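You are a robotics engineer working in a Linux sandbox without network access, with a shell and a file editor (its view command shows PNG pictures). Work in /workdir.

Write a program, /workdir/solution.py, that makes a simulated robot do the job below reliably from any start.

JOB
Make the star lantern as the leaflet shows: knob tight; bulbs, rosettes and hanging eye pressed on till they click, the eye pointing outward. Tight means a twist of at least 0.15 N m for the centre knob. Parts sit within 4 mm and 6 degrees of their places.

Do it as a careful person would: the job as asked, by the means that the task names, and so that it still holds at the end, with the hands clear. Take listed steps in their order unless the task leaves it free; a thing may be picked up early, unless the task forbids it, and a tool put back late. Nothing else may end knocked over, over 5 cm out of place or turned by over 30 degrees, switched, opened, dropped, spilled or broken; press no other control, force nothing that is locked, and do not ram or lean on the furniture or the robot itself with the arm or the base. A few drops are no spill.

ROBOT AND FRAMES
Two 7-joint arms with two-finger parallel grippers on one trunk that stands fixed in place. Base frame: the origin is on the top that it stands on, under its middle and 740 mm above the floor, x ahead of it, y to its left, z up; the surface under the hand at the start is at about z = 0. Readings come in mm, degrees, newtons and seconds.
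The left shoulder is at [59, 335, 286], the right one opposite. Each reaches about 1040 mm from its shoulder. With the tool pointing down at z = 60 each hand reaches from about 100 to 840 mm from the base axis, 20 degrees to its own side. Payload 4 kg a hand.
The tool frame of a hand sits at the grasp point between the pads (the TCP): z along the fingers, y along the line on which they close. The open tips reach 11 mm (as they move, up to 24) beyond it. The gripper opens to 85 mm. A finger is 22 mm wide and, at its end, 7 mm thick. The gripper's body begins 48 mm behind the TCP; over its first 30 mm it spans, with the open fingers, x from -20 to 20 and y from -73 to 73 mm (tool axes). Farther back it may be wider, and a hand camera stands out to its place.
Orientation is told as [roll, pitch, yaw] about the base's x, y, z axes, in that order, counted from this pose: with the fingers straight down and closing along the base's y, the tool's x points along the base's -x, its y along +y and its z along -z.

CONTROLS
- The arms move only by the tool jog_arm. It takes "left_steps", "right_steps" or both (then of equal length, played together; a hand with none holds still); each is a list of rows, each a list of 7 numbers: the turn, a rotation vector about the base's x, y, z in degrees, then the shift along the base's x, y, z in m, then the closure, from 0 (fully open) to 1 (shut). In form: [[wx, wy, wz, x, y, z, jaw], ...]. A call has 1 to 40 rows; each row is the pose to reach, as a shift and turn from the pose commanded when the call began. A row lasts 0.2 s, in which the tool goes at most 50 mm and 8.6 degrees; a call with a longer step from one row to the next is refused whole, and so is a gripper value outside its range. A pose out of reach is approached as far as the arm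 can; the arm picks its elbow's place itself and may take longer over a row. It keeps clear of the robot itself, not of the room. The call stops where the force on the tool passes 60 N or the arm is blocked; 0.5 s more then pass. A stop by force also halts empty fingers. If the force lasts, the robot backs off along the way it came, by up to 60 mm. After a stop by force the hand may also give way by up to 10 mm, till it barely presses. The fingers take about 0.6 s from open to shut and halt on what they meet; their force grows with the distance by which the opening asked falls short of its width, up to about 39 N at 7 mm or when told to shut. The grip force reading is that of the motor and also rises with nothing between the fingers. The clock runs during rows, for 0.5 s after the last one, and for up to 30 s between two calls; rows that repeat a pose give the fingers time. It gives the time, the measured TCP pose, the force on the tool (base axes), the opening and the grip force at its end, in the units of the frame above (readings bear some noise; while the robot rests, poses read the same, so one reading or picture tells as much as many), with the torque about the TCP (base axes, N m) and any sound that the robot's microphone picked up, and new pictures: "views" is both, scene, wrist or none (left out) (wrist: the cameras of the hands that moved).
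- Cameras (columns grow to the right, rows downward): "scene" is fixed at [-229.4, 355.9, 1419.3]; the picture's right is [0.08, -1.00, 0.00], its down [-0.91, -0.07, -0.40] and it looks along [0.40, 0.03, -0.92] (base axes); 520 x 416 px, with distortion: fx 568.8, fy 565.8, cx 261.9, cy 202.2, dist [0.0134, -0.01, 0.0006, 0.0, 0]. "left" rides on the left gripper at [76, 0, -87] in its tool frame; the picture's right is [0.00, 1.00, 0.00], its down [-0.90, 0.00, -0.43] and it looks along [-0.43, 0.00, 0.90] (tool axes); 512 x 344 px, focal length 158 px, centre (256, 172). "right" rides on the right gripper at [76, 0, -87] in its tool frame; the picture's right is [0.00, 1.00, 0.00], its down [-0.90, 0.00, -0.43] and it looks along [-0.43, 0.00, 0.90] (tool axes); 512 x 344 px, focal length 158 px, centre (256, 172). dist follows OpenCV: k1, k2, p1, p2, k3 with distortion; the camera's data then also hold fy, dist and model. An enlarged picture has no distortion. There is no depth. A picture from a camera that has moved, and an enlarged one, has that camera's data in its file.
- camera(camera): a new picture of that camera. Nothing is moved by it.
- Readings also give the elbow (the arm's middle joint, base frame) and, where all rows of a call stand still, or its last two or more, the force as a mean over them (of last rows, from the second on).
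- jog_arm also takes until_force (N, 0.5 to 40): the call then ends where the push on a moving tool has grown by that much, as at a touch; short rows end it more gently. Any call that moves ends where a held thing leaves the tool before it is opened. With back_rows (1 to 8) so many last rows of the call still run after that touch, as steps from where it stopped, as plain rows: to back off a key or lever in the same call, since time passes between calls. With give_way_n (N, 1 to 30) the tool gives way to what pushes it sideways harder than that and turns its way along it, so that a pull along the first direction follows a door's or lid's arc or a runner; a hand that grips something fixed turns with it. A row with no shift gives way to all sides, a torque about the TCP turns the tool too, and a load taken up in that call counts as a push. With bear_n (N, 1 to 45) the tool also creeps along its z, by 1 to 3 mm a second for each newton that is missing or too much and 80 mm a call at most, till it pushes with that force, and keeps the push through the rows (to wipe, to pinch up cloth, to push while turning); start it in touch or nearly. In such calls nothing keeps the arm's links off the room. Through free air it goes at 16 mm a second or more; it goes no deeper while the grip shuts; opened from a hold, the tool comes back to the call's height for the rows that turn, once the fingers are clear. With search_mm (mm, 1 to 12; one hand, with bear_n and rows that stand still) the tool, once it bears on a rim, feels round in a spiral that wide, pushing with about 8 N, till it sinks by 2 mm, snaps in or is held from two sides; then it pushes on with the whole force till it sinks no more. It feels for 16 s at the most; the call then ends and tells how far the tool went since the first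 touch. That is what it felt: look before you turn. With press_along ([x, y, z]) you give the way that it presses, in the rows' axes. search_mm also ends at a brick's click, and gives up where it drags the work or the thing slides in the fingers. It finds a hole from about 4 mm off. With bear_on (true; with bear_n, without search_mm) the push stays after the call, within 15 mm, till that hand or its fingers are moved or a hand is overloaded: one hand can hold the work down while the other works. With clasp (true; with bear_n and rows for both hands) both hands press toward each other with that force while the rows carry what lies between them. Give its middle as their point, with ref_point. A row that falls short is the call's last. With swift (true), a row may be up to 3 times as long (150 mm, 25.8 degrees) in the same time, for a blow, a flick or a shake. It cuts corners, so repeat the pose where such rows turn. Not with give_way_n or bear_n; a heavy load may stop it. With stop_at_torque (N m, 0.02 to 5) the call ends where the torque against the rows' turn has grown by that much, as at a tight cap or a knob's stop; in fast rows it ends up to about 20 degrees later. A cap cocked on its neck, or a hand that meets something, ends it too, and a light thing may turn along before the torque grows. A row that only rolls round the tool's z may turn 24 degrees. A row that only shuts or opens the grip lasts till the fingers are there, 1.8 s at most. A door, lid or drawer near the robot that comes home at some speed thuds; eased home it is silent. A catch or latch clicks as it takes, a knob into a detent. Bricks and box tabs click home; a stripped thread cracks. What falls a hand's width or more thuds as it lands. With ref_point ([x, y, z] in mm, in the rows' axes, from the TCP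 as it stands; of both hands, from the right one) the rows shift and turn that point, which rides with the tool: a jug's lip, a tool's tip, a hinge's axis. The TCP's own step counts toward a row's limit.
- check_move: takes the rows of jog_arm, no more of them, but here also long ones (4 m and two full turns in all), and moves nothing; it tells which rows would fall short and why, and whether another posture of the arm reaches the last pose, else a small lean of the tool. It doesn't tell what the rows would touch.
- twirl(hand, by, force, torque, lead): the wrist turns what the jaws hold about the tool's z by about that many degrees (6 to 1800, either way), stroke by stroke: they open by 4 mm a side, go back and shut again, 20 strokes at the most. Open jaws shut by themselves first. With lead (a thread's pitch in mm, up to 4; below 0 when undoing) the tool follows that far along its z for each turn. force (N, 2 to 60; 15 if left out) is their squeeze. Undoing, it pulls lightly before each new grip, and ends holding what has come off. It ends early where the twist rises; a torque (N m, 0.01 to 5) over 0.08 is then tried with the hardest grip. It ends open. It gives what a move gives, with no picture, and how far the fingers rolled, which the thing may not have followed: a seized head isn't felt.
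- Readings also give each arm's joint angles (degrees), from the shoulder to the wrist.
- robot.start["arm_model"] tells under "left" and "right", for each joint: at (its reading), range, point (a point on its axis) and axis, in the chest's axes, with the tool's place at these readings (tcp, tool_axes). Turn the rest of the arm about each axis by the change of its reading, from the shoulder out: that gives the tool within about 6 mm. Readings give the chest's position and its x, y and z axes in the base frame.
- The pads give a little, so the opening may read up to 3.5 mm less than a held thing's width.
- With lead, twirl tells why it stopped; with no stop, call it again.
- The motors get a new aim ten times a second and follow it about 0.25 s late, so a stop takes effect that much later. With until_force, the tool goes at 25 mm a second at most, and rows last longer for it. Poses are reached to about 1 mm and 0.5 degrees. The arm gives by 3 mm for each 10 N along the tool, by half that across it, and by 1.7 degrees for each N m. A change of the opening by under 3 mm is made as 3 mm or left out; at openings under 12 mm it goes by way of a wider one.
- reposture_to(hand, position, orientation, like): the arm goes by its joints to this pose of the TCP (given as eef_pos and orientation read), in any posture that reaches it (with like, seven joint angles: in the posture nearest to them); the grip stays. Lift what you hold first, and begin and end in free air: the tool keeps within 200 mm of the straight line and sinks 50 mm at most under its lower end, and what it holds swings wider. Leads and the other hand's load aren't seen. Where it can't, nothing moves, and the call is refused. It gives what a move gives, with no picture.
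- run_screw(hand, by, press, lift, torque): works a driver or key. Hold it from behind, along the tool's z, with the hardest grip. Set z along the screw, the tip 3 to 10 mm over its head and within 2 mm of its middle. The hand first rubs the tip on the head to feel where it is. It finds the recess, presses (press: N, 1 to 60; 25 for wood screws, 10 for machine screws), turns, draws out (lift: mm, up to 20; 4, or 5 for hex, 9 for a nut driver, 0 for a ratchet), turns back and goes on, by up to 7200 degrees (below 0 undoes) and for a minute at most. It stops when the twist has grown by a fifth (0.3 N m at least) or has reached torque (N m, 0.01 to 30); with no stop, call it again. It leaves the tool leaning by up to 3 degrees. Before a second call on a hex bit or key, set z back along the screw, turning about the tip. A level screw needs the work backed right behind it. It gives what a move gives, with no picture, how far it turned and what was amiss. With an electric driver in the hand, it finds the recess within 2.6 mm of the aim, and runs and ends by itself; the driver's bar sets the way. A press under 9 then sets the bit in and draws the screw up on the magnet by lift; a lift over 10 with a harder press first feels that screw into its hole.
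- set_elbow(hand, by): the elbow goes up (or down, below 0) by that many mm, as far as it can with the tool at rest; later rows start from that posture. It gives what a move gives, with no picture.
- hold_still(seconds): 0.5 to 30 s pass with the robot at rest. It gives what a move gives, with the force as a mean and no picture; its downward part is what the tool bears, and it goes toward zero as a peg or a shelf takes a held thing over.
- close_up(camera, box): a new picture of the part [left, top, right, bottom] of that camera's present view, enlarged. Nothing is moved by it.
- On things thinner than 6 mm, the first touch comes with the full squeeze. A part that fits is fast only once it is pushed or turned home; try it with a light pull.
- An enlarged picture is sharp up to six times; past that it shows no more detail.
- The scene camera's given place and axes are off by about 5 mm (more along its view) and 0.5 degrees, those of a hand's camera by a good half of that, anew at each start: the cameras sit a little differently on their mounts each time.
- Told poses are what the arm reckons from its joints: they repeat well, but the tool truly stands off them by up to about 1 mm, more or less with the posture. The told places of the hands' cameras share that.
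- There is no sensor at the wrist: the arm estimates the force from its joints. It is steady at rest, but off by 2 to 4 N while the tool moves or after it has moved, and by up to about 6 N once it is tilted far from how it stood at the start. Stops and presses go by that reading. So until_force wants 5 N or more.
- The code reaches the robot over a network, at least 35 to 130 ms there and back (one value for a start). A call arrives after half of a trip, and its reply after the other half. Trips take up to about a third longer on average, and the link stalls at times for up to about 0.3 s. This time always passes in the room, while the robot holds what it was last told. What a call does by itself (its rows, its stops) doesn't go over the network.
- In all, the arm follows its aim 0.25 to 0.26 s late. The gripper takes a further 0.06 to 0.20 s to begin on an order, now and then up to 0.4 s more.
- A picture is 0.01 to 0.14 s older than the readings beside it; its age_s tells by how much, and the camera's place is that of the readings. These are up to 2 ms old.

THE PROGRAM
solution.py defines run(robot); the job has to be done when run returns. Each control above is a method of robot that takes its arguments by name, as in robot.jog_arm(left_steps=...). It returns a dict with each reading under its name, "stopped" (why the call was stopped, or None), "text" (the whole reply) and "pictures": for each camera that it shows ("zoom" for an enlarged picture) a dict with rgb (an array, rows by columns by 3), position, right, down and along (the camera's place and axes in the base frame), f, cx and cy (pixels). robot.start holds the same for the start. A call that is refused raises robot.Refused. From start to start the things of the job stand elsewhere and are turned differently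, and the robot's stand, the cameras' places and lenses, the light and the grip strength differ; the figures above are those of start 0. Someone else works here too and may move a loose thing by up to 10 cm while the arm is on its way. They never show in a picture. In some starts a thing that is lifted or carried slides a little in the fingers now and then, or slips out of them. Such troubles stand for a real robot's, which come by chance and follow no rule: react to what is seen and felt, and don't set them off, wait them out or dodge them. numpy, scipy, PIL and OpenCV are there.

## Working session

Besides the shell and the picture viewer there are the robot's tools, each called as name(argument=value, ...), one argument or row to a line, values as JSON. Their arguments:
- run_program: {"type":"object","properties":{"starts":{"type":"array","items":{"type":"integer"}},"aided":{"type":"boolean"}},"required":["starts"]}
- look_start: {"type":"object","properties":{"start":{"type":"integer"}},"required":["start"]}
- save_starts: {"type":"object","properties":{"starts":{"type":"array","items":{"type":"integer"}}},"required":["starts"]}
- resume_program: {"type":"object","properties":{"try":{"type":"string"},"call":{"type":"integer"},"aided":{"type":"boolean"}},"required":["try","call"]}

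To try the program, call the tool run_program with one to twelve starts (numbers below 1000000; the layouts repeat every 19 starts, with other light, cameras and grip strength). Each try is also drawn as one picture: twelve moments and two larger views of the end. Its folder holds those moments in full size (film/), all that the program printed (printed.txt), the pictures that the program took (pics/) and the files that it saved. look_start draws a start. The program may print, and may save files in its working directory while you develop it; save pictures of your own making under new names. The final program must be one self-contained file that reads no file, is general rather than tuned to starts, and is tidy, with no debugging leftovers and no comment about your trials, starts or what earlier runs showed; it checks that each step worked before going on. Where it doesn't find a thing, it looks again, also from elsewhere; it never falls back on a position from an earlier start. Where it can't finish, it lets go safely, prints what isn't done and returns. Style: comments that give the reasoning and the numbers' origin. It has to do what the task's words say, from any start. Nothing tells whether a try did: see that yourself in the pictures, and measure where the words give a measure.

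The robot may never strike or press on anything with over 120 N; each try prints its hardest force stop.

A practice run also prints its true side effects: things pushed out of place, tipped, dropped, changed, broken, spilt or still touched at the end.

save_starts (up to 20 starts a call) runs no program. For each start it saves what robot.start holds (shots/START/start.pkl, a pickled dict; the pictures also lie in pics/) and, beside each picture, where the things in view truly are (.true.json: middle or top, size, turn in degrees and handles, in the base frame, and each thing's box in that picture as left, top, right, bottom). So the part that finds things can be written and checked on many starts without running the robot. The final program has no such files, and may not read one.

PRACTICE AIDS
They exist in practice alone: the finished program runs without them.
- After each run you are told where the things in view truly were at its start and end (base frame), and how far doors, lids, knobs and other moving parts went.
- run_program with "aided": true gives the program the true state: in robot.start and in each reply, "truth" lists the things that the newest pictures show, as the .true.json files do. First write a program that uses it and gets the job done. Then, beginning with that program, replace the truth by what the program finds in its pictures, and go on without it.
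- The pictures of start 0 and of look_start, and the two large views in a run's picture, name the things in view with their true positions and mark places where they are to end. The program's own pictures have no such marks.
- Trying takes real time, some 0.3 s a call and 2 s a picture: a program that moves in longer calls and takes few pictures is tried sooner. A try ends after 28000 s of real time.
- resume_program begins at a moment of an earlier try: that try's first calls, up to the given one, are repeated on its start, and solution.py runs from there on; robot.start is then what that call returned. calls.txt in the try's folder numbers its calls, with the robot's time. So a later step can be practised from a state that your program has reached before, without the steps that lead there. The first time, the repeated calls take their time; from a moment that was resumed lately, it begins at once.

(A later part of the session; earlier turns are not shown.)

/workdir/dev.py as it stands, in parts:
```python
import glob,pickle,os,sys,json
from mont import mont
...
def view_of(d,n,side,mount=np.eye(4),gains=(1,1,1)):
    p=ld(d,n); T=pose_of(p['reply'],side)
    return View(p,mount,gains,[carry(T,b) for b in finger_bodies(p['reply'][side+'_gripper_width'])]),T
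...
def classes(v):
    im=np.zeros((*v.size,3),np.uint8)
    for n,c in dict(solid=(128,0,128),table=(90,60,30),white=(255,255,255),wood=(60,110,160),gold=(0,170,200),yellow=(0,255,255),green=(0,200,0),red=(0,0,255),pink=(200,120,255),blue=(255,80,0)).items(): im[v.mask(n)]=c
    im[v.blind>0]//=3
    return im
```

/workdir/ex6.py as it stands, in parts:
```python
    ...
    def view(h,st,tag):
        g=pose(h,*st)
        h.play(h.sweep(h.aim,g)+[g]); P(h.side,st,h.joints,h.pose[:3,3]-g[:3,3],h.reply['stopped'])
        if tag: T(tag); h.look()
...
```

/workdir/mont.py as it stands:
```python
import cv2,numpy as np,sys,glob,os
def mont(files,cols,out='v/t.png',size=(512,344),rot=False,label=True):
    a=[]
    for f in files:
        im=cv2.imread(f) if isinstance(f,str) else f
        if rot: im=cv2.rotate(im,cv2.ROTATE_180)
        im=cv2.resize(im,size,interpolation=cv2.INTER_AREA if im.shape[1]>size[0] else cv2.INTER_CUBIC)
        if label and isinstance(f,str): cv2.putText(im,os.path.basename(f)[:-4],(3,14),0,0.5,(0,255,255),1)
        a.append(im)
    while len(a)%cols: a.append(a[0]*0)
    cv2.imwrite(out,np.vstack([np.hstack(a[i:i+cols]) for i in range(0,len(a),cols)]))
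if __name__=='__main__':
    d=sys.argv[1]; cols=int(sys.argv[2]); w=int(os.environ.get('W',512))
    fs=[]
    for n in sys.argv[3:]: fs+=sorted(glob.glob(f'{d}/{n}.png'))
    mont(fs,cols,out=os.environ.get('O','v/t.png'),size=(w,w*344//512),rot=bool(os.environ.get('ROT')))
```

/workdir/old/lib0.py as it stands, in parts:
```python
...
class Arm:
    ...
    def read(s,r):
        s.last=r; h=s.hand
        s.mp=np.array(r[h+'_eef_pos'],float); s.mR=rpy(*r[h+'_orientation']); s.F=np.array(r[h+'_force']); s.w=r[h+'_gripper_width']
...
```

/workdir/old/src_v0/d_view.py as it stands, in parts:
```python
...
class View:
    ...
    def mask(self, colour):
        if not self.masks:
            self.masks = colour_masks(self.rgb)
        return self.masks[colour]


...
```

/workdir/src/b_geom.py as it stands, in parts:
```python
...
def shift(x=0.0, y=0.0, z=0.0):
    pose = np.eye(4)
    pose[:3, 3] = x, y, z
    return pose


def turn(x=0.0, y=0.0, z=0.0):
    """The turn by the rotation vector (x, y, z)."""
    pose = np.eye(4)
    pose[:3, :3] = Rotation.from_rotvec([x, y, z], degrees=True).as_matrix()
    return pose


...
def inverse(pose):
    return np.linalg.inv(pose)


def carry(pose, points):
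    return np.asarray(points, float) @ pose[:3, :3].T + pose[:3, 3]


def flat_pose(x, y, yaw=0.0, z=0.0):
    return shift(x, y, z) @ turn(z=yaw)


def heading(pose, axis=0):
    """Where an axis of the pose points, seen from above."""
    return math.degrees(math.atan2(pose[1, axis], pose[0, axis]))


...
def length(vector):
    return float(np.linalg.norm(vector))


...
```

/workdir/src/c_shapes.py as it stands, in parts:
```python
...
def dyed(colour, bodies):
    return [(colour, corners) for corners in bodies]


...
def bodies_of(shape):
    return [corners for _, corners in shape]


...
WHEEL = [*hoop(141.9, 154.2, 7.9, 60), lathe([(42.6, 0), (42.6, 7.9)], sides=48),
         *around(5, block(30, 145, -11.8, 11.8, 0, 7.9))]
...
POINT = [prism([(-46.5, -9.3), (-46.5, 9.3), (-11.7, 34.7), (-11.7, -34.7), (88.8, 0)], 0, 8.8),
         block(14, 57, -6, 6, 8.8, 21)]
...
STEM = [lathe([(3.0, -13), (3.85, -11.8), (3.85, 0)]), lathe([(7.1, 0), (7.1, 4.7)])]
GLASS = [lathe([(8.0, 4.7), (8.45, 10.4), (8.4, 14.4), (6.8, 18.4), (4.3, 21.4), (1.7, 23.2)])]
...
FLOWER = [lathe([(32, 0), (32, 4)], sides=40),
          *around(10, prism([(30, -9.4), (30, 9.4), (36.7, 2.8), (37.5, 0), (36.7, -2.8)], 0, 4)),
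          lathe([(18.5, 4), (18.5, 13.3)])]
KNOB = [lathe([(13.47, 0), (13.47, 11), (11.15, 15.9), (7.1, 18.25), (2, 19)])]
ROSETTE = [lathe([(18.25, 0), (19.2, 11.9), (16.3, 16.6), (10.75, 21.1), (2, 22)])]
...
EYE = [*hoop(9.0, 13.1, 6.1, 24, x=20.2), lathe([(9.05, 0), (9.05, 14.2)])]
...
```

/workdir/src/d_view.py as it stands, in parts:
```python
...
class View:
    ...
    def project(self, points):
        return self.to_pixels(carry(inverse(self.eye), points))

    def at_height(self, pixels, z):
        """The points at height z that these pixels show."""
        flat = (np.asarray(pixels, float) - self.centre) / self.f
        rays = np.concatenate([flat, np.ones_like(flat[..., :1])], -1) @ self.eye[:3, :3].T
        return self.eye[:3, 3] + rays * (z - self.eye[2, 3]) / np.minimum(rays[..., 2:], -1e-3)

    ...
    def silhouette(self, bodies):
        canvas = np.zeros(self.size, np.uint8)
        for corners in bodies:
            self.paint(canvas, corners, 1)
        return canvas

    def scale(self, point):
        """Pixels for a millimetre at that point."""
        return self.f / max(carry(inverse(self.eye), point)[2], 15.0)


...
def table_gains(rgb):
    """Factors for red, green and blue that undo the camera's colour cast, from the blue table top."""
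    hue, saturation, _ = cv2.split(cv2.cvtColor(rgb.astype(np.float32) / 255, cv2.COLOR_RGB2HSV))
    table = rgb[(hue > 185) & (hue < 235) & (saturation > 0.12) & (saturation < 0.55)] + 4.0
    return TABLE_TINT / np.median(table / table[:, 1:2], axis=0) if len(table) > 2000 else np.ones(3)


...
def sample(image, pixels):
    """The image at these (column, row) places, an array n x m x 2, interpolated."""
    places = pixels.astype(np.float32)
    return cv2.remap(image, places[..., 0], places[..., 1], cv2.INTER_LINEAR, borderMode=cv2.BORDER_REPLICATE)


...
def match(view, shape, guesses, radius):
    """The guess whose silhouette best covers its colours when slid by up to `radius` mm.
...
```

View /workdir/v/t.png

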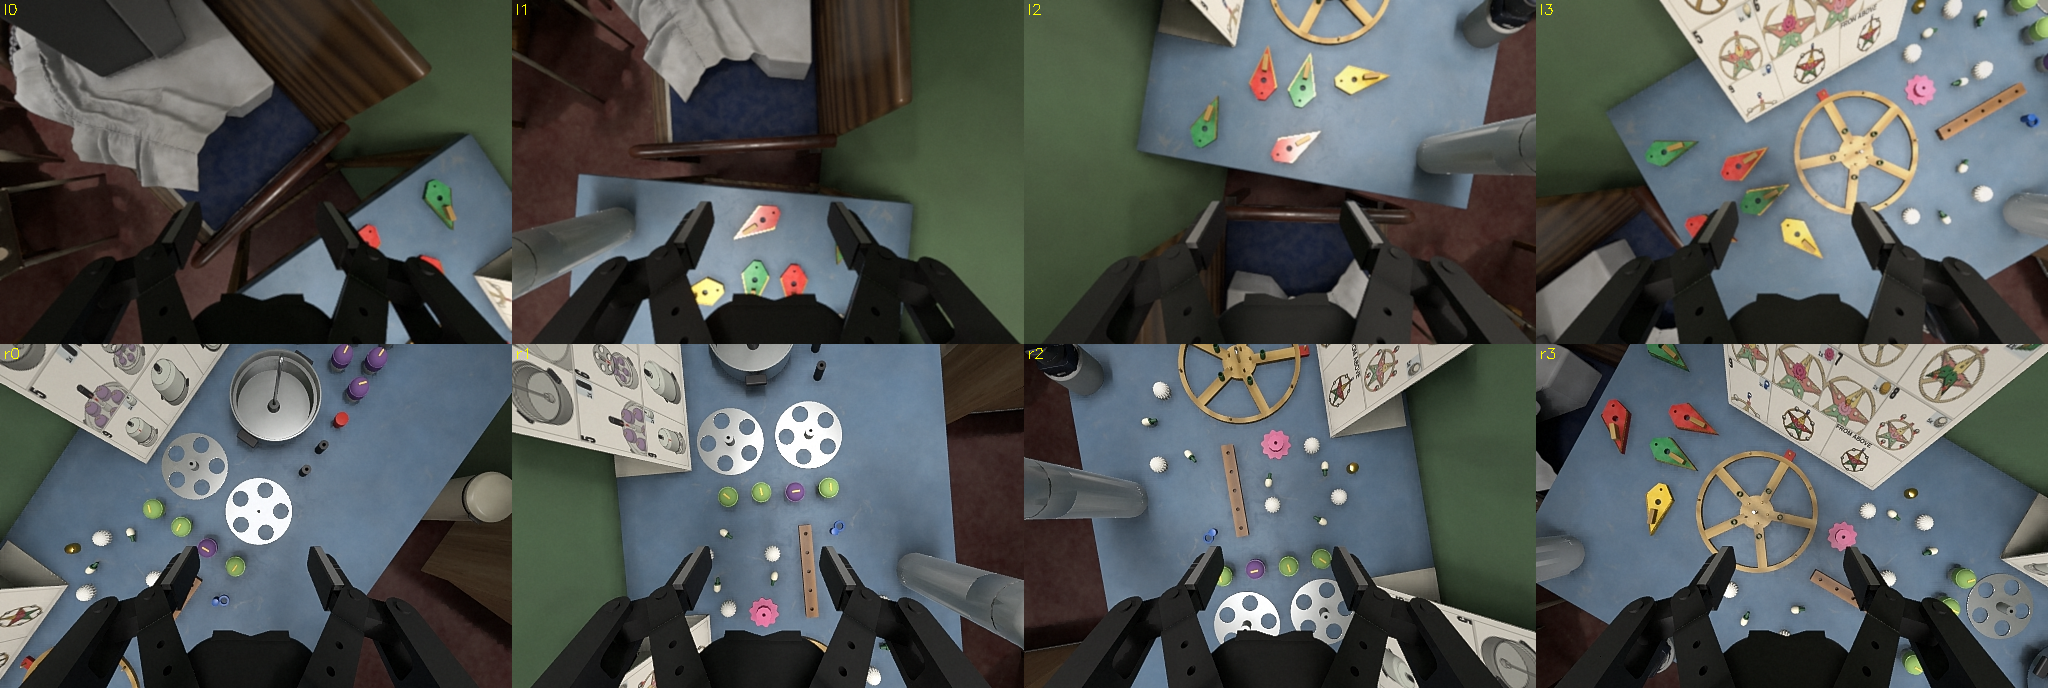

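```bash
cd /workdir && python3 - <<'EOF'
s=open('src/e_hand.py').read().rstrip()+'\n\n\n'
open('src/e_hand.py','w').write(s)
EOF
cat > src/f_table.py <<'EOF'
# ---------------------------------------------------------------------------------------------
# The map of the table
# ---------------------------------------------------------------------------------------------

class Table:
    """How high things stand on the table, on a grid whose rows run along x."""

    CELL = 2.0
    CORNER = np.array([-100.0, -1000.0])
    # Heights are rounded up to these: fine where the lantern's layers lie, coarse above.
    LEVELS = np.array([8, 17, 21, 24, 30, 50, 75, 100, 125, 150, 180, 210, 240, 270, 900.0])
    # No loose part is higher than PART; the rack and the cakes of the other kit are under LOW,
    # and nothing on the table is higher than the leaflets, which lean back by SLOPE.
    PART, LOW, TALL, WALL, SLOPE = 24, 50, 270, 900, 1.82

    def __init__(self):
        cells = np.moveaxis(np.indices((550, 1050)), 0, -1)
        self.points = np.dstack([self.CORNER + cells * self.CELL, np.zeros(cells.shape[:2])])
        self.bare = np.zeros(cells.shape[:2], bool)
        self.paper = self.bare.copy()
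        self.fixed = np.zeros(cells.shape[:2])
        self.distances = None

    def cell(self, points):
        cells = np.round((np.asarray(points)[..., :2] - self.CORNER) / self.CELL).astype(int)
        return tuple(np.moveaxis(np.clip(cells, 0, np.array(self.bare.shape) - 1), -1, 0))

    def disc(self, point, radius):
        return np.linalg.norm(self.points[..., :2] - point[:2], axis=-1) < radius

    def distance_to(self, cells):
        return cv2.distanceTransform((~cells).astype(np.uint8), cv2.DIST_L2, 5) * self.CELL

    def flatten(self, view, steepest):
        """Each cell's pixel, and whether it is in sight within that angle from straight down."""
        pixels = view.project(self.points)
        blind = cv2.dilate(view.blind, np.ones((13, 13), np.uint8))
        return pixels, (self.disc(view.eye[:3, 3], view.eye[2, 3] * math.tan(math.radians(steepest)))
                        & (carry(inverse(view.eye), self.points)[..., 2] > 20) & (sample(blind, pixels) == 0)
                        & (pixels > 0).all(-1) & (pixels < np.array(view.size[::-1]) - 1).all(-1))

    def add(self, view):
        """One of several views from all sides: a cell is bare if any of them shows the table there."""
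        pixels, seen = self.flatten(view, 62)
        self.bare |= seen & (sample(view.masks["table"].astype(np.uint8), pixels) > 0)
        self.paper |= seen & (sample(view.masks["white"].astype(np.uint8), pixels) > 0)

    def renew(self, view, ignored):
        """A later view from close above replaces what was known, but for the bodies in `ignored`."""
        pixels, seen = self.flatten(view, 40)
        margin = 2 * round(4 * view.f / view.eye[2, 3]) + 1
        skipped = cv2.dilate(view.silhouette(ignored), np.ones((margin, margin), np.uint8))
        self.bare[seen] = sample((~view.masks["solid"]).astype(np.uint8) | skipped, pixels)[seen] > 0

    def settle(self, frame, parts, posts):
        """Gives a height to all that isn't bare table, the frame or one of the loose parts."""
        self.bare |= self.disc(frame[:3, 3], 172)
        self.bare = ndimage.binary_opening(ndimage.binary_closing(self.bare, iterations=1), iterations=1)
        patches, count = ndimage.label(self.bare)
        self.bare = patches == np.bincount(patches[self.bare]).argmax()
        taken = ~self.bare
        for point in parts:
            taken &= ~self.disc(point, 25)
        # What a disc of 45 mm fits into is larger than any part, and may be tall.
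        large = self.distance_to(self.distance_to(~taken) > 45) < 47
        patches, count = ndimage.label(self.distance_to(large) > 10 * self.CELL * 0 + 0)
        self.fixed = np.where(large, self.TALL, 0.0)
        self.large = large
        self.taken = taken
EOF
cat > src/g_parts.py <<'EOF'
# ---------------------------------------------------------------------------------------------
# The parts
# ---------------------------------------------------------------------------------------------

@dataclass(eq=False)
class Kind:
    name: str
    shape: list        # in its colours
    lying: np.ndarray  # its pose on the table, from a level pose under its middle
    size: float        # across, lying on the table
    turns: int         # in how many ways it looks the same, turned on the table
    pinch: tuple       # the point of it, from that level pose, that the pads close on
    depth: float       # how far the pads may reach below that point
    width: float       # the opening that the gripper then reads
    mouth: float       # how high over its seat it first touches socket, post or peg
    rest: float        # how high over its seat it comes to rest before it is pressed or screwed

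    @property
    def solid(self):
        """The shape for use against the bare table; only a bulb's two ends need their colours."""
        return self.shape if self.name == "bulb" else dyed("solid", bodies_of(self.shape))


def star_point(colour):
    return Kind(colour + " point", dyed(colour, POINT), shift(x=-21), 136, 1, (6, 0, 16), 5.5, 11.9, 12.9, 0)


YELLOW_POINT, RED_POINT, GREEN_POINT = (star_point(colour) for colour in ("yellow", "red", "green"))
BULB = Kind("bulb", dyed("green", STEM) + dyed("white", GLASS), shift(-5, 0, 8.5) @ turn(y=90),
            37, 1, (8.5, 0, 8.5), 7.0, 16.7, 13.0, 1.2)
CENTRE_FLOWER = Kind("flower", dyed("pink", FLOWER), shift(), 75, 10, (0, 0, 9.5), 4.2, 35.9, 27.0, 0)
CENTRE_KNOB = Kind("knob", dyed("gold", KNOB), shift(), 27, 24, (0, 0, 7), 4.5, 26.2, 14.0, 6.7)
WHITE_ROSETTE = Kind("rosette", dyed("white", ROSETTE), shift(), 39, 24, (0, 0, 8), 5.7, 35.6, 9.1, 1.1)
HANGING_EYE = Kind("eye", dyed("blue", EYE), shift(x=-12), 43, 1, (-15, 0, 8), 5.8, 18.1, 9.1, 1.1)
KINDS = [YELLOW_POINT, RED_POINT, GREEN_POINT, BULB, CENTRE_FLOWER, CENTRE_KNOB, WHITE_ROSETTE, HANGING_EYE]


def sightings(view, kind):
    """Where the picture shows a patch of the part's colour and size that lies on the bare table.

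    Gives the places, each with a doubt that grows with a wrong size and a slanting view.
    """
    colour = kind.shape[-1][0]
    bodies = [carry(kind.lying, corners) for own, corners in kind.shape if own == colour]
    height = np.vstack(bodies)[:, 2].max() / 2
    patches = ndimage.binary_closing(view.masks[colour] & (view.blind == 0))
    count, labels, stats, middles = cv2.connectedComponentsWithStats(patches.astype(np.uint8))
    found = []
    for label in np.flatnonzero(stats[1:, cv2.CC_STAT_AREA] >= 10) + 1:
        point = view.at_height(middles[label], height)
        slant = length(point[:2] - view.eye[:2, 3]) / view.eye[2, 3]
        if slant > 1.5:
            continue
        due = view.silhouette(corners + [*point[:2], 0] for corners in bodies).sum()
        ratio = stats[label, cv2.CC_STAT_AREA] / max(due, 1)
        if not 0.4 < ratio < 1.6:
            continue
        away = cv2.distanceTransform((labels != label).astype(np.uint8), cv2.DIST_L2, 3) / view.scale(point)
        near = (away > 6) & (away < 16) & (view.blind == 0)
        if view.masks["table"][near].sum() > 0.45 * near.sum():
            found.append((point, abs(math.log(ratio)) + 0.2 * slant))
    return found
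EOF
cat > dev.py.new <<'EOF'
import glob,pickle,os,sys,json,types,time
from mont import mont
for f in sorted(glob.glob('/workdir/src/[a-y]*.py')): exec(compile(open(f).read(),f,'exec'))
np.set_printoptions(precision=2,suppress=True,linewidth=160)
EOF
python3 - <<'EOF'
s=open('/workdir/dev.py').read()
s=s.replace("import glob,pickle,os,sys,json","import glob,pickle,os,sys,json,types,time").replace("v.mask(n)","v.masks[n]")
s+='''
def start_of(n): return pickle.load(open(f'/workdir/shots/{n%19}/start.pkl','rb'))
def truth_of(n):
    out={}
    for f in glob.glob(f'/workdir/shots/{n%19}/pics/*.true.json'):
        for t in json.load(open(f))['things']: out[(t['name'],tuple(t['centre']))]=t
    return list(out.values())
def survey_of(run,n):
    s=start_of(n); vs=[]
    for f in sorted(glob.glob(f'/workdir/runs/{run}_start{n}/[lr][0-9].pkl')):
        nm=os.path.basename(f)[:-4]; side='left' if nm[0]=='l' else 'right'
        vs.append(view_of(f'{run}_start{n}',nm,side,np.eye(4),table_gains(s['pictures'][side]['rgb']))[0])
    return vs
'''
open('/workdir/dev.py','w').write(s)
EOF
rm dev.py.new
cat > t1.py <<'EOF'
from dev import *
NM={'yellow point':'yellow star point','red point':'red star point','green point':'green star point','bulb':'fairy bulb','flower':'centre flower','rosette':'white rosette','knob':'gold','eye':'eye'}
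for run,n in [('014',k) for k in (0,10,18,11,12,13,14,16,17)]+[('012',k) for k in (1,2,3,4,5,6,7,8,9)]:
    t0=time.time(); vs=survey_of(run,n); tr=truth_of(n); line=f'{run} {n}:'
    for k in KINDS:
        al=sorted([s for v in vs for s in sightings(v,k)],key=lambda s:s[1]); m=[]
        for p,d in al:
            for q in m:
                if length(q[0][:2]-p[:2])<max(22,k.size/3): q[2]+=1; break
            else: m.append([p,d,1])
        T=[t for t in tr if t['name']==NM[k.name]]
        miss=[t['centre'][:2] for t in T if not any(length(q[0][:2]-t['centre'][:2])<30 for q in m)]
        extra=[(q[0][:2].round().astype(int).tolist(),round(q[1],2),q[2]) for q in m if not any(length(q[0][:2]-t['centre'][:2])<30 for t in T)]
        if miss: line+=f' MISS {k.name} {miss}'
        if extra: line+=f' {k.name}+{extra}'
    best=max((match(v,dyed('wood',WHEEL),[flat_pose(*v.eye[:2,3],y) for y in range(0,72,12)],500) for v in vs),key=lambda m:m[1])
    print(line,'frame',best[0][:2,3].round(),round(heading(best[0])),round(best[1],2),round(time.time()-t0,1))
EOF
python3 t1.py
```

```text
014 0: MISS red point [[256.0, 752.0]] red point+[([18, 862], np.float64(0.59), 1), ([285, 742], np.float64(0.61), 2)] MISS green point [[385.0, 603.0]] green point+[([367, 629], np.float64(0.6), 3)] bulb+[([259, -586], np.float64(0.09), 2), ([430, -165], np.float64(0.11), 2), ([485, -35], np.float64(0.16), 3), ([482, 756], np.float64(0.18), 1), ([258, -501], np.float64(0.24), 2), ([254, -163], np.float64(0.31), 2), ([258, -445], np.float64(0.36), 2), ([585, -821], np.float64(0.37), 1), ([578, 669], np.float64(0.48), 1), ([549, 336], np.float64(0.51), 1), ([527, 430], np.float64(0.53), 1), ([578, 643], np.float64(0.57), 1), ([-43, 675], np.float64(0.59), 1), ([530, -887], np.float64(0.81),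 1), ([516, 635], np.float64(0.88), 1), ([696, 62], np.float64(1.13), 1)] knob+[([397, 587], np.float64(0.48), 1), ([481, 763], np.float64(0.48), 1), ([483, -42], np.float64(0.7), 3), ([414, 410], np.float64(1.1), 1)] rosette+[([258, 746], np.float64(0.15), 2), ([392, 583], np.float64(0.21), 3), ([558, -914], np.float64(0.36), 1), ([163, 589], np.float64(0.41), 2), ([333, 92], np.float64(0.43), 1), ([301, 475], np.float64(0.43), 1), ([478, 445], np.float64(0.61), 1), ([542, -330], np.float64(0.65), 1), ([493, 461], np.float64(0.66), 1), ([331, -44], np.float64(0.76), 1), ([572, 639], np.float64(0.78), 2), ([483, -851], np.float64(0.91), 1), ([-40, 674], np.float64(1.14), 1)] eye+[([223, 118], np.float64(0.25), 3), ([197, 869], np.float64(0.68), 1)] frame [391. 356.] 0 0.8 0.8
014 10: MISS green point [[383.0, 204.0]] green point+[([387, 240], np.float64(0.82), 1)] bulb+[([275, -539], np.float64(0.09), 2), ([269, -844], np.float64(0.24), 2), ([519, -353], np.float64(0.28), 4), ([439, -560], np.float64(0.33), 1), ([324, 573], np.float64(0.35), 1), ([340, 549], np.float64(0.37), 1), ([570, -342], np.float64(0.39), 1), ([509, -263], np.float64(0.4), 2), ([379, 184], np.float64(0.52), 1), ([338, -24], np.float64(0.56), 1), ([269, -918], np.float64(0.56), 1), ([204, 347], np.float64(0.59), 1), ([403, -277], np.float64(0.97), 1)] knob+[([381, 194], np.float64(0.17), 1), ([518, -354], np.float64(0.77), 3)] rosette+[([-39, -819], np.float64(0.34), 1), ([762, -640], np.float64(0.38), 1), ([387, 708], np.float64(0.49), 1), ([362, -122], np.float64(0.61), 1), ([-39, -781], np.float64(0.74), 1), ([161, 173], np.float64(0.89), 1), ([494, 250], np.float64(0.94), 1), ([206, 344], np.float64(1.12), 1)] eye+[([430, -407], np.float64(0.88), 1)] frame [394. -44.] 0 0.76 0.7
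014 18: MISS red point [[316.0, 650.0]] red point+[([316, 686], np.float64(0.58), 2)] MISS green point [[476.0, 630.0], [398.0, 482.0]] green point+[([430, 475], np.float64(0.6), 3), ([495, 658], np.float64(0.61), 4)] bulb+[([357, 755], np.float64(0.08), 1), ([264, -693], np.float64(0.09), 1), ([263, -535], np.float64(0.16), 2), ([432, -274], np.float64(0.22), 2), ([699, 751], np.float64(0.23), 1), ([217, -175], np.float64(0.31), 3), ([264, -608], np.float64(0.37), 2), ([378, 719], np.float64(0.43), 1), ([-48, -227], np.float64(0.54), 1), ([606, -894], np.float64(0.6), 1), ([792, 680], np.float64(0.63), 1), ([219, -5], np.float64(0.71), 1), ([643, 570], np.float64(0.8), 1), ([413, -244], np.float64(0.81), 1), ([261, 754], np.float64(0.82), 1), ([271, -279], np.float64(0.85), 2), ([795, -48], np.float64(0.9), 1), ([90, -312], np.float64(0.99), 1), ([791, 612], np.float64(1.0), 1), ([252, -246], np.float64(1.0), 1), ([634, -185], np.float64(1.04), 1)] knob+[([465, 613], np.float64(0.32), 3), ([218, -173], np.float64(0.98), 1)] rosette+[([158, 596], np.float64(0.13), 2), ([315, 652], np.float64(0.18), 2), ([465, 616], np.float64(0.26), 3), ([392, 478], np.float64(0.38), 1), ([331, -95], np.float64(0.43), 1), ([614, 616], np.float64(0.44), 2), ([517, 339], np.float64(0.58), 1), ([328, -320], np.float64(0.63), 1), ([331, 36], np.float64(0.69), 1), ([326, 626], np.float64(0.72), 1), ([534, -962], np.float64(0.93), 1), ([606, -827], np.float64(0.93), 1), ([219, -173], np.float64(0.98), 1), ([604, -893], np.float64(0.99), 1)] eye+[([119, 140], np.float64(0.48), 2)] frame [396. 263.] 0 0.83 0.7
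014 11: MISS red point [[519.0, 199.0], [250.0, 351.0]] red point+[([518, 230], np.float64(0.67), 3), ([283, 360], np.float64(0.67), 2)] MISS green point [[466.0, 361.0], [393.0, 197.0]] green point+[([464, 392], np.float64(0.59), 4), ([395, 228], np.float64(0.7), 3)] bulb+[([264, -543], np.float64(0.1), 1), ([429, -556], np.float64(0.16), 1), ([381, -292], np.float64(0.17), 1), ([225, 358], np.float64(0.28), 1), ([-39, -752], np.float64(0.32), 1), ([262, -843], np.float64(0.32), 2), ([317, -456], np.float64(0.35), 1), ([310, 356], np.float64(0.42), 1), ([387, 170], np.float64(0.48), 1), ([-51, -782], np.float64(0.54), 1), ([262, -916], np.float64(0.55), 1), ([269, -571], np.float64(0.61), 1), ([-41, -226], np.float64(0.63), 2), ([482, 328], np.float64(0.76), 1), ([733, -316], np.float64(1.03), 1)] knob+[([388, 174], np.float64(0.21), 2), ([472, 344], np.float64(0.45), 1), ([731, -315], np.float64(0.77), 3)] rosette+[([260, 353], np.float64(0.17), 1), ([461, 352], np.float64(0.18), 2), ([261, 233], np.float64(0.18), 3), ([392, 179], np.float64(0.19), 1), ([328, 463], np.float64(0.21), 1), ([358, 72], np.float64(0.24), 1), ([762, -637], np.float64(0.27), 1), ([518, 197], np.float64(0.31), 3), ([505, 462], np.float64(0.36), 1), ([395, 715], np.float64(0.37), 1), ([-81, -419], np.float64(0.49), 1), ([416, 61], np.float64(0.5), 1), ([357, -123], np.float64(0.59), 1), ([331, -344], np.float64(0.65), 1), ([-48, -781], np.float64(1.03), 1)] eye+[([478, -428], np.float64(0.1), 5), ([432, 678], np.float64(0.88), 1), ([424, 702], np.float64(0.93), 1)] frame [397. -37.] 0 0.72 0.8
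014 12: MISS red point [[635.0, 271.0]] red point+[([609, 292], np.float64(0.49), 4)] MISS green point [[501.0, 366.0], [401.0, 206.0]] green point+[([494, 401], np.float64(0.62), 5), ([402, 240], np.float64(0.63), 3)] MISS bulb [[359.0, -245.0]] bulb+[([263, -846], np.float64(0.12), 2), ([428, -567], np.float64(0.2), 2), ([383, 180], np.float64(0.2), 1), ([320, -459], np.float64(0.24), 1), ([352, 306], np.float64(0.33), 1), ([263, -920], np.float64(0.33), 1), ([269, -568], np.float64(0.39), 2), ([216, -331], np.float64(0.4), 2), ([647, 258], np.float64(0.43), 1), ([427, 211], np.float64(0.5), 2), ([283, -538], np.float64(0.52), 1), ([343, 339], np.float64(0.65), 1), ([569, -232], np.float64(0.91), 1), ([-45, -777], np.float64(0.91), 1), ([509, 320], np.float64(0.93), 1), ([527, 365], np.float64(1.09), 1), ([619, -362], np.float64(1.12), 1)] knob+[([398, 188], np.float64(0.22), 2), ([501, 347], np.float64(0.37), 2), ([219, -329], np.float64(0.81), 2), ([330, 1], np.float64(0.97), 1)] rosette+[([498, 357], np.float64(0.23), 2), ([354, 72], np.float64(0.31), 1), ([354, -114], np.float64(0.44), 1), ([421, 64], np.float64(0.45), 1), ([223, 212], np.float64(0.52), 3), ([382, 184], np.float64(0.58), 1), ([771, -636], np.float64(0.68), 1), ([635, 271], np.float64(0.84), 2), ([-37, -797], np.float64(0.97), 1)] eye+[([499, -423], np.float64(0.24), 5)] frame [392. -40.] 0 0.74 0.8
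014 13: MISS green point [[504.0, 378.0], [379.0, 199.0]] green point+[([507, 408], np.float64(0.49), 5), ([379, 230], np.float64(0.61), 3)] bulb+[([429, -554], np.float64(0.1), 1), ([322, -459], np.float64(0.18), 1), ([564, -349], np.float64(0.21), 4), ([270, -548], np.float64(0.22), 2), ([265, -849], np.float64(0.22), 2), ([414, 453], np.float64(0.35), 1), ([-43, -230], np.float64(0.39), 2), ([528, 196], np.float64(0.4), 1), ([264, -923], np.float64(0.49), 1), ([-49, -780], np.float64(0.5), 1), ([394, 354], np.float64(0.51), 1), ([473, 244], np.float64(0.56), 1), ([483, 219], np.float64(0.62), 1), ([279, -74], np.float64(0.63), 1), ([463, 454], np.float64(0.68), 1), ([43, 9], np.float64(0.78), 1), ([406, 715], np.float64(0.91), 1), ([526, 374], np.float64(1.1), 1)] knob+[([381, 186], np.float64(0.24), 1), ([569, -352], np.float64(0.59), 5)] rosette+[([315, 458], np.float64(0.12), 1), ([380, 186], np.float64(0.16), 1), ([354, 68], np.float64(0.24), 1), ([247, 223], np.float64(0.28), 3), ([513, 222], np.float64(0.33), 2), ([500, 359], np.float64(0.43), 2), ([353, -116], np.float64(0.46), 1), ([421, -841], np.float64(0.55), 1), ([330, -347], np.float64(0.64), 1), ([770, -637], np.float64(0.67), 1), ([281, -76], np.float64(0.98), 1), ([-43, -795], np.float64(0.99), 2)] eye+[([319, 699], np.float64(0.05), 1), ([198, -433], np.float64(0.14), 3), ([384, 704], np.float64(0.73), 1), ([426, 706], np.float64(0.89), 1)] frame [396. -36.] 0 0.75 0.8
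014 14: bulb+[([216, -599], np.float64(0.07), 1), ([195, -325], np.float64(0.18), 2), ([497, -365], np.float64(0.24), 2), ([495, -60], np.float64(0.37), 1), ([265, 269], np.float64(0.37), 1), ([365, -605], np.float64(0.42), 2), ([-92, -795], np.float64(0.43), 1), ([451, -616], np.float64(0.46), 1), ([492, -531], np.float64(0.55), 1), ([210, -901], np.float64(0.57), 1), ([476, 197], np.float64(0.6), 1), ([660, 394], np.float64(0.67), 1), ([210, -974], np.float64(0.85), 1), ([467, 241], np.float64(0.85), 1), ([398, -619], np.float64(0.95), 2), ([485, -337], np.float64(0.99), 1), ([189, 225], np.float64(1.04), 1), ([738, 311], np.float64(1.05), 1)] knob+[([300, 137], np.float64(0.37), 1), ([381, 29], np.float64(0.65), 1), ([238, -9], np.float64(0.8), 1), ([366, -26], np.float64(0.93), 1), ([281, -49], np.float64(0.95), 1), ([197, -321], np.float64(0.98), 1)] rosette+[([434, 335], np.float64(0.26), 2), ([476, 186], np.float64(0.28), 3), ([301, 143], np.float64(0.3), 3), ([369, -892], np.float64(0.43), 1), ([156, 212], np.float64(0.47), 2), ([276, -365], np.float64(0.57), 1), ([282, -298], np.float64(0.86), 1), ([263, 296], np.float64(0.91), 1)] eye+[([294, 764], np.float64(0.06), 1), ([294, 407], np.float64(0.37), 1), ([358, 413], np.float64(0.47), 1)] frame [346. -89.] 0 0.69 0.8
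014 16: MISS red point [[404.0, 366.0]] red point+[([432, 384], np.float64(0.65), 2)] bulb+[([427, -241], np.float64(0.06), 1), ([428, -266], np.float64(0.13), 1), ([407, 173], np.float64(0.17), 1), ([261, -844], np.float64(0.18), 2), ([427, -571], np.float64(0.21), 2), ([-49, -779], np.float64(0.23), 1), ([627, 307], np.float64(0.24), 2), ([623, -354], np.float64(0.26), 4), ([547, -281], np.float64(0.34), 2), ([795, 230], np.float64(0.34), 1), ([253, -545], np.float64(0.44), 1), ([319, -460], np.float64(0.44), 1), ([261, -918], np.float64(0.57), 1), ([511, 189], np.float64(0.6), 1), ([491, 253], np.float64(0.75), 1), ([441, 454], np.float64(0.81), 1), ([377, 365], np.float64(0.83), 1), ([262, -572], np.float64(0.85), 1), ([259, -1002], np.float64(0.95), 1), ([206, -84], np.float64(1.0), 1), ([448, 224], np.float64(1.04), 1), ([-45, -234], np.float64(1.17), 1)] knob+[([624, 328], np.float64(0.18), 1), ([410, 186], np.float64(0.31), 1), ([625, -351], np.float64(0.78), 4)] rosette+[([280, 179], np.float64(0.14), 3), ([511, 204], np.float64(0.17), 3), ([411, 193], np.float64(0.17), 1), ([329, 462], np.float64(0.23), 1), ([508, 462], np.float64(0.45), 1), ([417, 62], np.float64(0.45), 1), ([360, -124], np.float64(0.47), 1), ([-44, -816], np.float64(0.65), 1), ([771, -642], np.float64(0.89), 1), ([448, -257], np.float64(0.97), 1)] eye+[([323, 794], np.float64(0.25), 1), ([250, -453], np.float64(0.31), 2)] frame [391. -40.] 0 0.72 0.8
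014 17: MISS red point [[520.0, 207.0]] red point+[([519, 238], np.float64(0.63), 3)] MISS green point [[363.0, 208.0]] green point+[([367, 240], np.float64(0.71), 3)] bulb+[([323, -457], np.float64(0.17), 1), ([264, -849], np.float64(0.17), 2), ([264, -557], np.float64(0.22), 2), ([423, -566], np.float64(0.24), 2), ([344, 189], np.float64(0.27), 1), ([209, 205], np.float64(0.29), 1), ([-49, -793], np.float64(0.31), 1), ([361, 400], np.float64(0.33), 1), ([169, -338], np.float64(0.37), 1), ([395, 453], np.float64(0.39), 1), ([332, -18], np.float64(0.43), 1), ([263, -924], np.float64(0.43), 1), ([-40, -226], np.float64(0.53), 2), ([706, -336], np.float64(0.83), 2), ([494, 401], np.float64(0.94), 1), ([497, 255], np.float64(1.01), 1)] knob+[([359, 199], np.float64(0.33), 1), ([489, 388], np.float64(0.46), 2), ([706, -335], np.float64(0.73), 3)] rosette+[([481, 373], np.float64(0.1), 2), ([352, 69], np.float64(0.24), 1), ([516, 205], np.float64(0.28), 3), ([353, 191], np.float64(0.29), 1), ([164, 188], np.float64(0.46), 2), ([305, 457], np.float64(0.47), 1), ([328, -275], np.float64(0.51), 1), ([359, -116], np.float64(0.6), 1), ([411, 716], np.float64(0.63), 1), ([325, -346], np.float64(0.67), 1), ([-44, -795], np.float64(0.96), 1)] eye+[([321, 693], np.float64(0.04), 1), ([215, -394], np.float64(0.13), 3), ([378, 693], np.float64(0.28), 1), ([381, 589], np.float64(0.29), 1), ([509, 529], np.float64(0.66), 1), ([350, 675], np.float64(0.72), 1), ([172, 720], np.float64(0.76), 1), ([434, 680], np.float64(0.78), 1), ([431, 702], np.float64(0.91), 1)] frame [391. -37.] 0 0.74 0.8
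012 1: MISS green point [[310.0, 217.0]] green point+[([319, 249], np.float64(0.76), 2)] bulb+[([269, -546], np.float64(0.16), 1), ([264, -847], np.float64(0.18), 2), ([174, 124], np.float64(0.22), 1), ([595, -388], np.float64(0.25), 3), ([428, -563], np.float64(0.32), 1), ([264, -920], np.float64(0.32), 1), ([268, -289], np.float64(0.37), 1), ([500, -564], np.float64(0.39), 1), ([670, 300], np.float64(0.47), 2), ([264, -998], np.float64(0.5), 1), ([443, -268], np.float64(0.55), 1), ([-42, -213], np.float64(0.61), 1), ([515, 456], np.float64(0.65), 1), ([470, -255], np.float64(0.68), 1), ([-39, 201], np.float64(0.92), 1), ([633, 236], np.float64(1.01), 1), ([629, 262], np.float64(1.1), 1)] knob+[([171, 120], np.float64(0.12), 1), ([309, 197], np.float64(0.28), 1), ([536, 328], np.float64(0.51), 1), ([527, -545], np.float64(0.76), 1), ([596, -393], np.float64(1.0), 1)] rosette+[([538, 336], np.float64(0.3), 1), ([458, -142], np.float64(0.37), 1), ([486, 48], np.float64(0.44), 2), ([305, 203], np.float64(0.46), 2), ([331, -266], np.float64(0.49), 1), ([663, 280], np.float64(0.52), 2), ([145, 136], np.float64(0.64), 1), ([508, -135], np.float64(0.77), 1), ([446, -287], np.float64(0.77), 1), ([371, 346], np.float64(0.93), 1), ([514, 454], np.float64(0.96), 1), ([-39, -211], np.float64(1.11), 1)] eye+[([546, -373], np.float64(0.1), 4), ([309, 803], np.float64(0.17), 1), ([358, 791], np.float64(0.89), 1)] frame [398. -41.] 0 0.78 0.6
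012 2: bulb+[([152, -443], np.float64(0.2), 1), ([315, 284], np.float64(0.21), 2), ([219, -600], np.float64(0.24), 1), ([470, -11], np.float64(0.33), 1), ([213, -902], np.float64(0.34), 1), ([469, 136], np.float64(0.46), 1), ([479, -159], np.float64(0.5), 1), ([228, 402], np.float64(0.55), 1), ([147, -327], np.float64(0.56), 1), ([213, -976], np.float64(0.66), 1), ([454, -325], np.float64(0.8), 1), ([337, -243], np.float64(0.8), 1), ([284, -291], np.float64(0.83), 1), ([381, -26], np.float64(1.06), 1)] knob+[([364, 138], np.float64(0.24), 2), ([498, 321], np.float64(0.34), 2), ([147, -323], np.float64(0.95), 1)] rosette+[([360, 127], np.float64(0.23), 2), ([464, 154], np.float64(0.33), 3), ([279, -407], np.float64(0.43), 1), ([210, 167], np.float64(0.44), 2), ([281, -492], np.float64(0.54), 1), ([473, -318], np.float64(0.62), 1), ([459, -10], np.float64(0.7), 1), ([364, -899], np.float64(0.75), 1)] eye+[([282, 771], np.float64(0.05), 1), ([283, 674], np.float64(0.15), 1), ([147, 653], np.float64(0.31), 1), ([343, -412], np.float64(0.37), 2), ([281, 411], np.float64(0.43), 1), ([431, 586], np.float64(0.45), 1), ([382, 604], np.float64(0.49), 1), ([323, 641], np.float64(0.55), 1)] frame [343. -93.] 0 0.72 0.6
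012 3: MISS red point [[495.0, 733.0], [326.0, 862.0]] red point+[([498, 766], np.float64(0.6), 2), ([326, 897], np.float64(0.66), 2)] MISS green point [[382.0, 699.0]] green point+[([387, 735], np.float64(0.65), 2)] bulb+[([434, -71], np.float64(0.16), 3), ([264, -67], np.float64(0.17), 2), ([140, 61], np.float64(0.24), 1), ([285, -731], np.float64(0.27), 1), ([546, 412], np.float64(0.31), 1), ([263, -486], np.float64(0.34), 2), ([332, 254], np.float64(0.35), 1), ([468, 209], np.float64(0.4), 1), ([474, -594], np.float64(0.41), 1), ([373, 271], np.float64(0.43), 1), ([255, -410], np.float64(0.47), 1), ([599, -714], np.float64(0.48), 1), ([478, 237], np.float64(0.5), 1), ([418, -43], np.float64(0.54), 1), ([541, 517], np.float64(0.56), 1), ([555, -596], np.float64(0.58), 1), ([254, -336], np.float64(0.59), 1), ([326, 861], np.float64(0.59), 1), ([571, -750], np.float64(0.65), 1), ([352, -782], np.float64(0.68), 1), ([797, 162], np.float64(0.7), 1), ([416, -764], np.float64(0.76), 1), ([-52, -1017], np.float64(0.91), 1), ([258, -373], np.float64(1.03), 1), ([258, -449], np.float64(1.07), 1), ([798, -42], np.float64(1.09), 1)] knob+[([387, 685], np.float64(0.48), 1), ([566, 912], np.float64(0.61), 1)] rosette+[([386, 687], np.float64(0.35), 2), ([328, 856], np.float64(0.47), 2), ([332, -267], np.float64(0.5), 1), ([496, 737], np.float64(0.56), 2), ([-45, 835], np.float64(0.68), 1), ([146, 661], np.float64(0.77), 1), ([519, 376], np.float64(0.86), 1), ([553, -597], np.float64(0.95), 1), ([477, 238], np.float64(0.97), 1)] eye+[([617, 195], np.float64(0.17), 3), ([394, 972], np.float64(1.04), 1)] frame [397. 461.] 0 0.73 0.6
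012 4: MISS red point [[353.0, 355.0]] red point+[([348, 388], np.float64(0.64), 2)] bulb+[([264, -847], np.float64(0.26), 1), ([416, -427], np.float64(0.29), 2), ([494, 172], np.float64(0.32), 1), ([268, -552], np.float64(0.33), 1), ([431, -566], np.float64(0.36), 1), ([405, 280], np.float64(0.39), 1), ([-39, -210], np.float64(0.4), 1), ([264, -921], np.float64(0.47), 1), ([264, -998], np.float64(0.48), 1), ([407, 181], np.float64(0.49), 1), ([-36, 199], np.float64(0.78), 1), ([-47, -1159], np.float64(0.86), 1), ([493, -558], np.float64(0.92), 1), ([536, -256], np.float64(0.95), 1), ([631, 256], np.float64(1.18), 1)] knob+[([623, 272], np.float64(0.18), 1), ([418, -429], np.float64(0.69), 2), ([524, -546], np.float64(0.87), 1)] rosette+[([495, 216], np.float64(0.13), 3), ([479, 48], np.float64(0.34), 1), ([461, -134], np.float64(0.4), 1), ([405, 195], np.float64(0.48), 1), ([238, 225], np.float64(0.56), 2), ([505, -141], np.float64(0.62), 1), ([622, 277], np.float64(0.85), 1), ([495, 65], np.float64(0.88), 1), ([353, 347], np.float64(0.99), 1)] eye+[([222, -233], np.float64(0.32), 2), ([359, 792], np.float64(0.95), 1), ([365, 457], np.float64(0.96), 1), ([313, 445], np.float64(1.18), 1)] frame [396. -40.] 0 0.76 0.6
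012 5: MISS red point [[225.0, 362.0]] red point+[([256, 365], np.float64(0.65), 2)] MISS green point [[372.0, 199.0]] green point+[([371, 229], np.float64(0.77), 2)] MISS bulb [[356.0, -481.0]] bulb+[([263, -846], np.float64(0.09), 1), ([267, -542], np.float64(0.09), 1), ([427, -566], np.float64(0.12), 1), ([263, -920], np.float64(0.34), 1), ([167, 208], np.float64(0.37), 1), ([570, -387], np.float64(0.46), 4), ([201, 369], np.float64(0.49), 1), ([469, -309], np.float64(0.5), 1), ([518, 213], np.float64(0.57), 1), ([366, 182], np.float64(0.6), 1), ([190, -263], np.float64(0.79), 1), ([488, -561], np.float64(0.96), 1)] knob+[([367, 180], np.float64(0.32), 1), ([483, 395], np.float64(0.53), 1), ([572, -384], np.float64(0.79), 2)] rosette+[([518, 226], np.float64(0.15), 3), ([370, 185], np.float64(0.29), 2), ([329, -268], np.float64(0.34), 1), ([462, -133], np.float64(0.35), 1), ([476, 63], np.float64(0.62), 2), ([415, -844], np.float64(0.62), 1), ([115, 174], np.float64(0.72), 1), ([513, 453], np.float64(0.76), 1), ([253, 366], np.float64(0.78), 1), ([508, -126], np.float64(0.91), 1), ([-39, -212], np.float64(0.93), 1)] eye+[([307, 805], np.float64(0.27), 1), ([147, -335], np.float64(0.32), 1), ([170, 683], np.float64(0.56), 1), ([125, 690], np.float64(0.84), 1)] frame [393. -40.] 0 0.76 0.6
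012 6: MISS red point [[203.0, 325.0]] red point+[([235, 310], np.float64(0.79), 1)] MISS green point [[333.0, 178.0]] green point+[([337, 209], np.float64(0.76), 2)] bulb+[([429, -528], np.float64(0.14), 2), ([469, -3], np.float64(0.42), 1), ([209, -902], np.float64(0.42), 1), ([460, 141], np.float64(0.49), 1), ([381, -630], np.float64(0.68), 1), ([208, -976], np.float64(0.69), 1), ([246, 342], np.float64(0.76), 1), ([233, -603], np.float64(0.78), 1), ([284, -294], np.float64(0.78), 1), ([332, -244], np.float64(0.79), 1), ([197, -611], np.float64(0.82), 1)] knob+[([382, -187], np.float64(0.24), 1), ([261, -153], np.float64(0.29), 1), ([335, 156], np.float64(0.3), 2), ([534, 336], np.float64(0.7), 1), ([431, -528], np.float64(0.77), 1)] rosette+[([332, 156], np.float64(0.12), 2), ([141, -540], np.float64(0.19), 1), ([458, 149], np.float64(0.21), 3), ([524, 333], np.float64(0.28), 1), ([184, 192], np.float64(0.39), 1), ([281, -398], np.float64(0.51), 1), ([279, -494], np.float64(0.55), 1), ([457, -10], np.float64(0.6), 2), ([192, 146], np.float64(0.69), 1), ([472, -320], np.float64(0.69), 1), ([456, -144], np.float64(0.69), 1), ([195, 326], np.float64(0.91), 1), ([477, -167], np.float64(0.94), 1)] eye+[([284, 412], np.float64(0.6), 1), ([102, 649], np.float64(0.66), 1), ([470, 407], np.float64(0.93), 1), ([133, 702], np.float64(0.96), 1)] frame [348. -94.] 0 0.71 0.5
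012 7: MISS green point [[607.0, 375.0]] green point+[([599, 407], np.float64(0.55), 2)] MISS bulb [[174.0, -37.0]] bulb+[([262, -845], np.float64(0.12), 2), ([264, -548], np.float64(0.21), 1), ([426, -564], np.float64(0.31), 1), ([193, 227], np.float64(0.31), 1), ([476, -317], np.float64(0.33), 3), ([262, -918], np.float64(0.36), 1), ([480, -422], np.float64(0.4), 1), ([605, 361], np.float64(0.52), 1), ([262, -998], np.float64(0.57), 1), ([498, 58], np.float64(0.61), 1), ([516, -258], np.float64(0.76), 1), ([370, 268], np.float64(0.87), 1), ([-43, 196], np.float64(0.93), 1), ([489, -561], np.float64(0.97), 1)] knob+[([607, 357], np.float64(0.09), 1), ([386, 186], np.float64(0.14), 1), ([476, -317], np.float64(0.71), 2)] rosette+[([479, 50], np.float64(0.44), 2), ([540, 243], np.float64(0.48), 3), ([331, -269], np.float64(0.51), 1), ([460, -134], np.float64(0.51), 1), ([182, 247], np.float64(0.6), 1), ([387, 197], np.float64(0.61), 2), ([331, -342], np.float64(0.62), 1), ([504, -136], np.float64(0.7), 1), ([604, 362], np.float64(0.88), 1), ([402, 340], np.float64(0.93), 1), ([511, 459], np.float64(0.93), 1), ([477, -313], np.float64(1.03), 1)] eye+[([680, -375], np.float64(0.32), 3)] frame [395. -35.] 0 0.76 0.6
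012 8: MISS green point [[405.0, 509.0]] green point+[([815, -8], np.float64(0.4), 1), ([403, 542], np.float64(0.75), 1)] MISS bulb [[243.0, -13.0]] bulb+[([262, -690], np.float64(0.04), 1), ([263, -605], np.float64(0.12), 1), ([263, -531], np.float64(0.15), 1), ([499, 20], np.float64(0.17), 1), ([298, 684], np.float64(0.18), 1), ([417, -6], np.float64(0.19), 4), ([-7, 748], np.float64(0.36), 1), ([561, -952], np.float64(0.38), 1), ([529, 493], np.float64(0.46), 1), ([603, -885], np.float64(0.58), 1), ([488, -961], np.float64(0.58), 1), ([460, 134], np.float64(0.61), 1), ([340, -155], np.float64(0.64), 1), ([429, 507], np.float64(0.64), 1), ([492, -257], np.float64(0.95), 1), ([606, -330], np.float64(1.09), 1), ([359, -960], np.float64(1.15), 1)] knob+[([417, -6], np.float64(0.55), 4), ([583, 667], np.float64(0.63), 1)] MISS rosette [[142.0, 0.0]] rosette+[([175, 525], np.float64(0.17), 1), ([476, 162], np.float64(0.23), 1), ([510, 507], np.float64(0.34), 2), ([623, -954], np.float64(0.36), 1), ([407, 492], np.float64(0.46), 1), ([606, -818], np.float64(0.54), 1), ([283, -473], np.float64(0.68), 1), ([521, 337], np.float64(0.76), 1), ([601, -884], np.float64(1.02), 1), ([460, 131], np.float64(1.16), 1)] eye+[([442, -193], np.float64(0.15), 2), ([392, 855], np.float64(0.27), 1)] frame [397. 260.] 0 0.82 0.6
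012 9: bulb+[([264, -545], np.float64(0.12), 1), ([262, -847], np.float64(0.14), 1), ([427, -566], np.float64(0.23), 1), ([622, 231], np.float64(0.23), 2), ([545, -338], np.float64(0.24), 1), ([524, -270], np.float64(0.26), 3), ([518, -452], np.float64(0.31), 1), ([467, -409], np.float64(0.36), 1), ([418, 155], np.float64(0.36), 1), ([301, 405], np.float64(0.41), 1), ([262, -921], np.float64(0.41), 1), ([515, 455], np.float64(0.53), 1), ([592, 327], np.float64(0.84), 1), ([795, 264], np.float64(0.95), 1), ([459, -280], np.float64(0.98), 1), ([-40, 193], np.float64(1.02), 1), ([509, -542], np.float64(1.13), 1)] knob+[([408, 181], np.float64(0.21), 1), ([572, 348], np.float64(0.39), 2), ([518, -271], np.float64(0.61), 2)] rosette+[([286, 393], np.float64(0.12), 1), ([281, 197], np.float64(0.18), 2), ([570, 354], np.float64(0.2), 1), ([410, 186], np.float64(0.3), 2), ([465, -144], np.float64(0.31), 1), ([595, 230], np.float64(0.38), 2), ([333, -273], np.float64(0.48), 1), ([476, 52], np.float64(0.58), 2), ([416, -845], np.float64(0.63), 1), ([507, -134], np.float64(0.87), 1), ([-44, -210], np.float64(0.95), 1), ([515, 453], np.float64(1.09), 1)] eye+[([455, 620], np.float64(0.2), 1), ([593, -413], np.float64(0.25), 3), ([305, 804], np.float64(0.27), 1), ([306, 704], np.float64(0.33), 1), ([125, 694], np.float64(0.59), 1), ([308, 442], np.float64(1.15), 1)] frame [397. -40.] 0 0.79 0.6
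```

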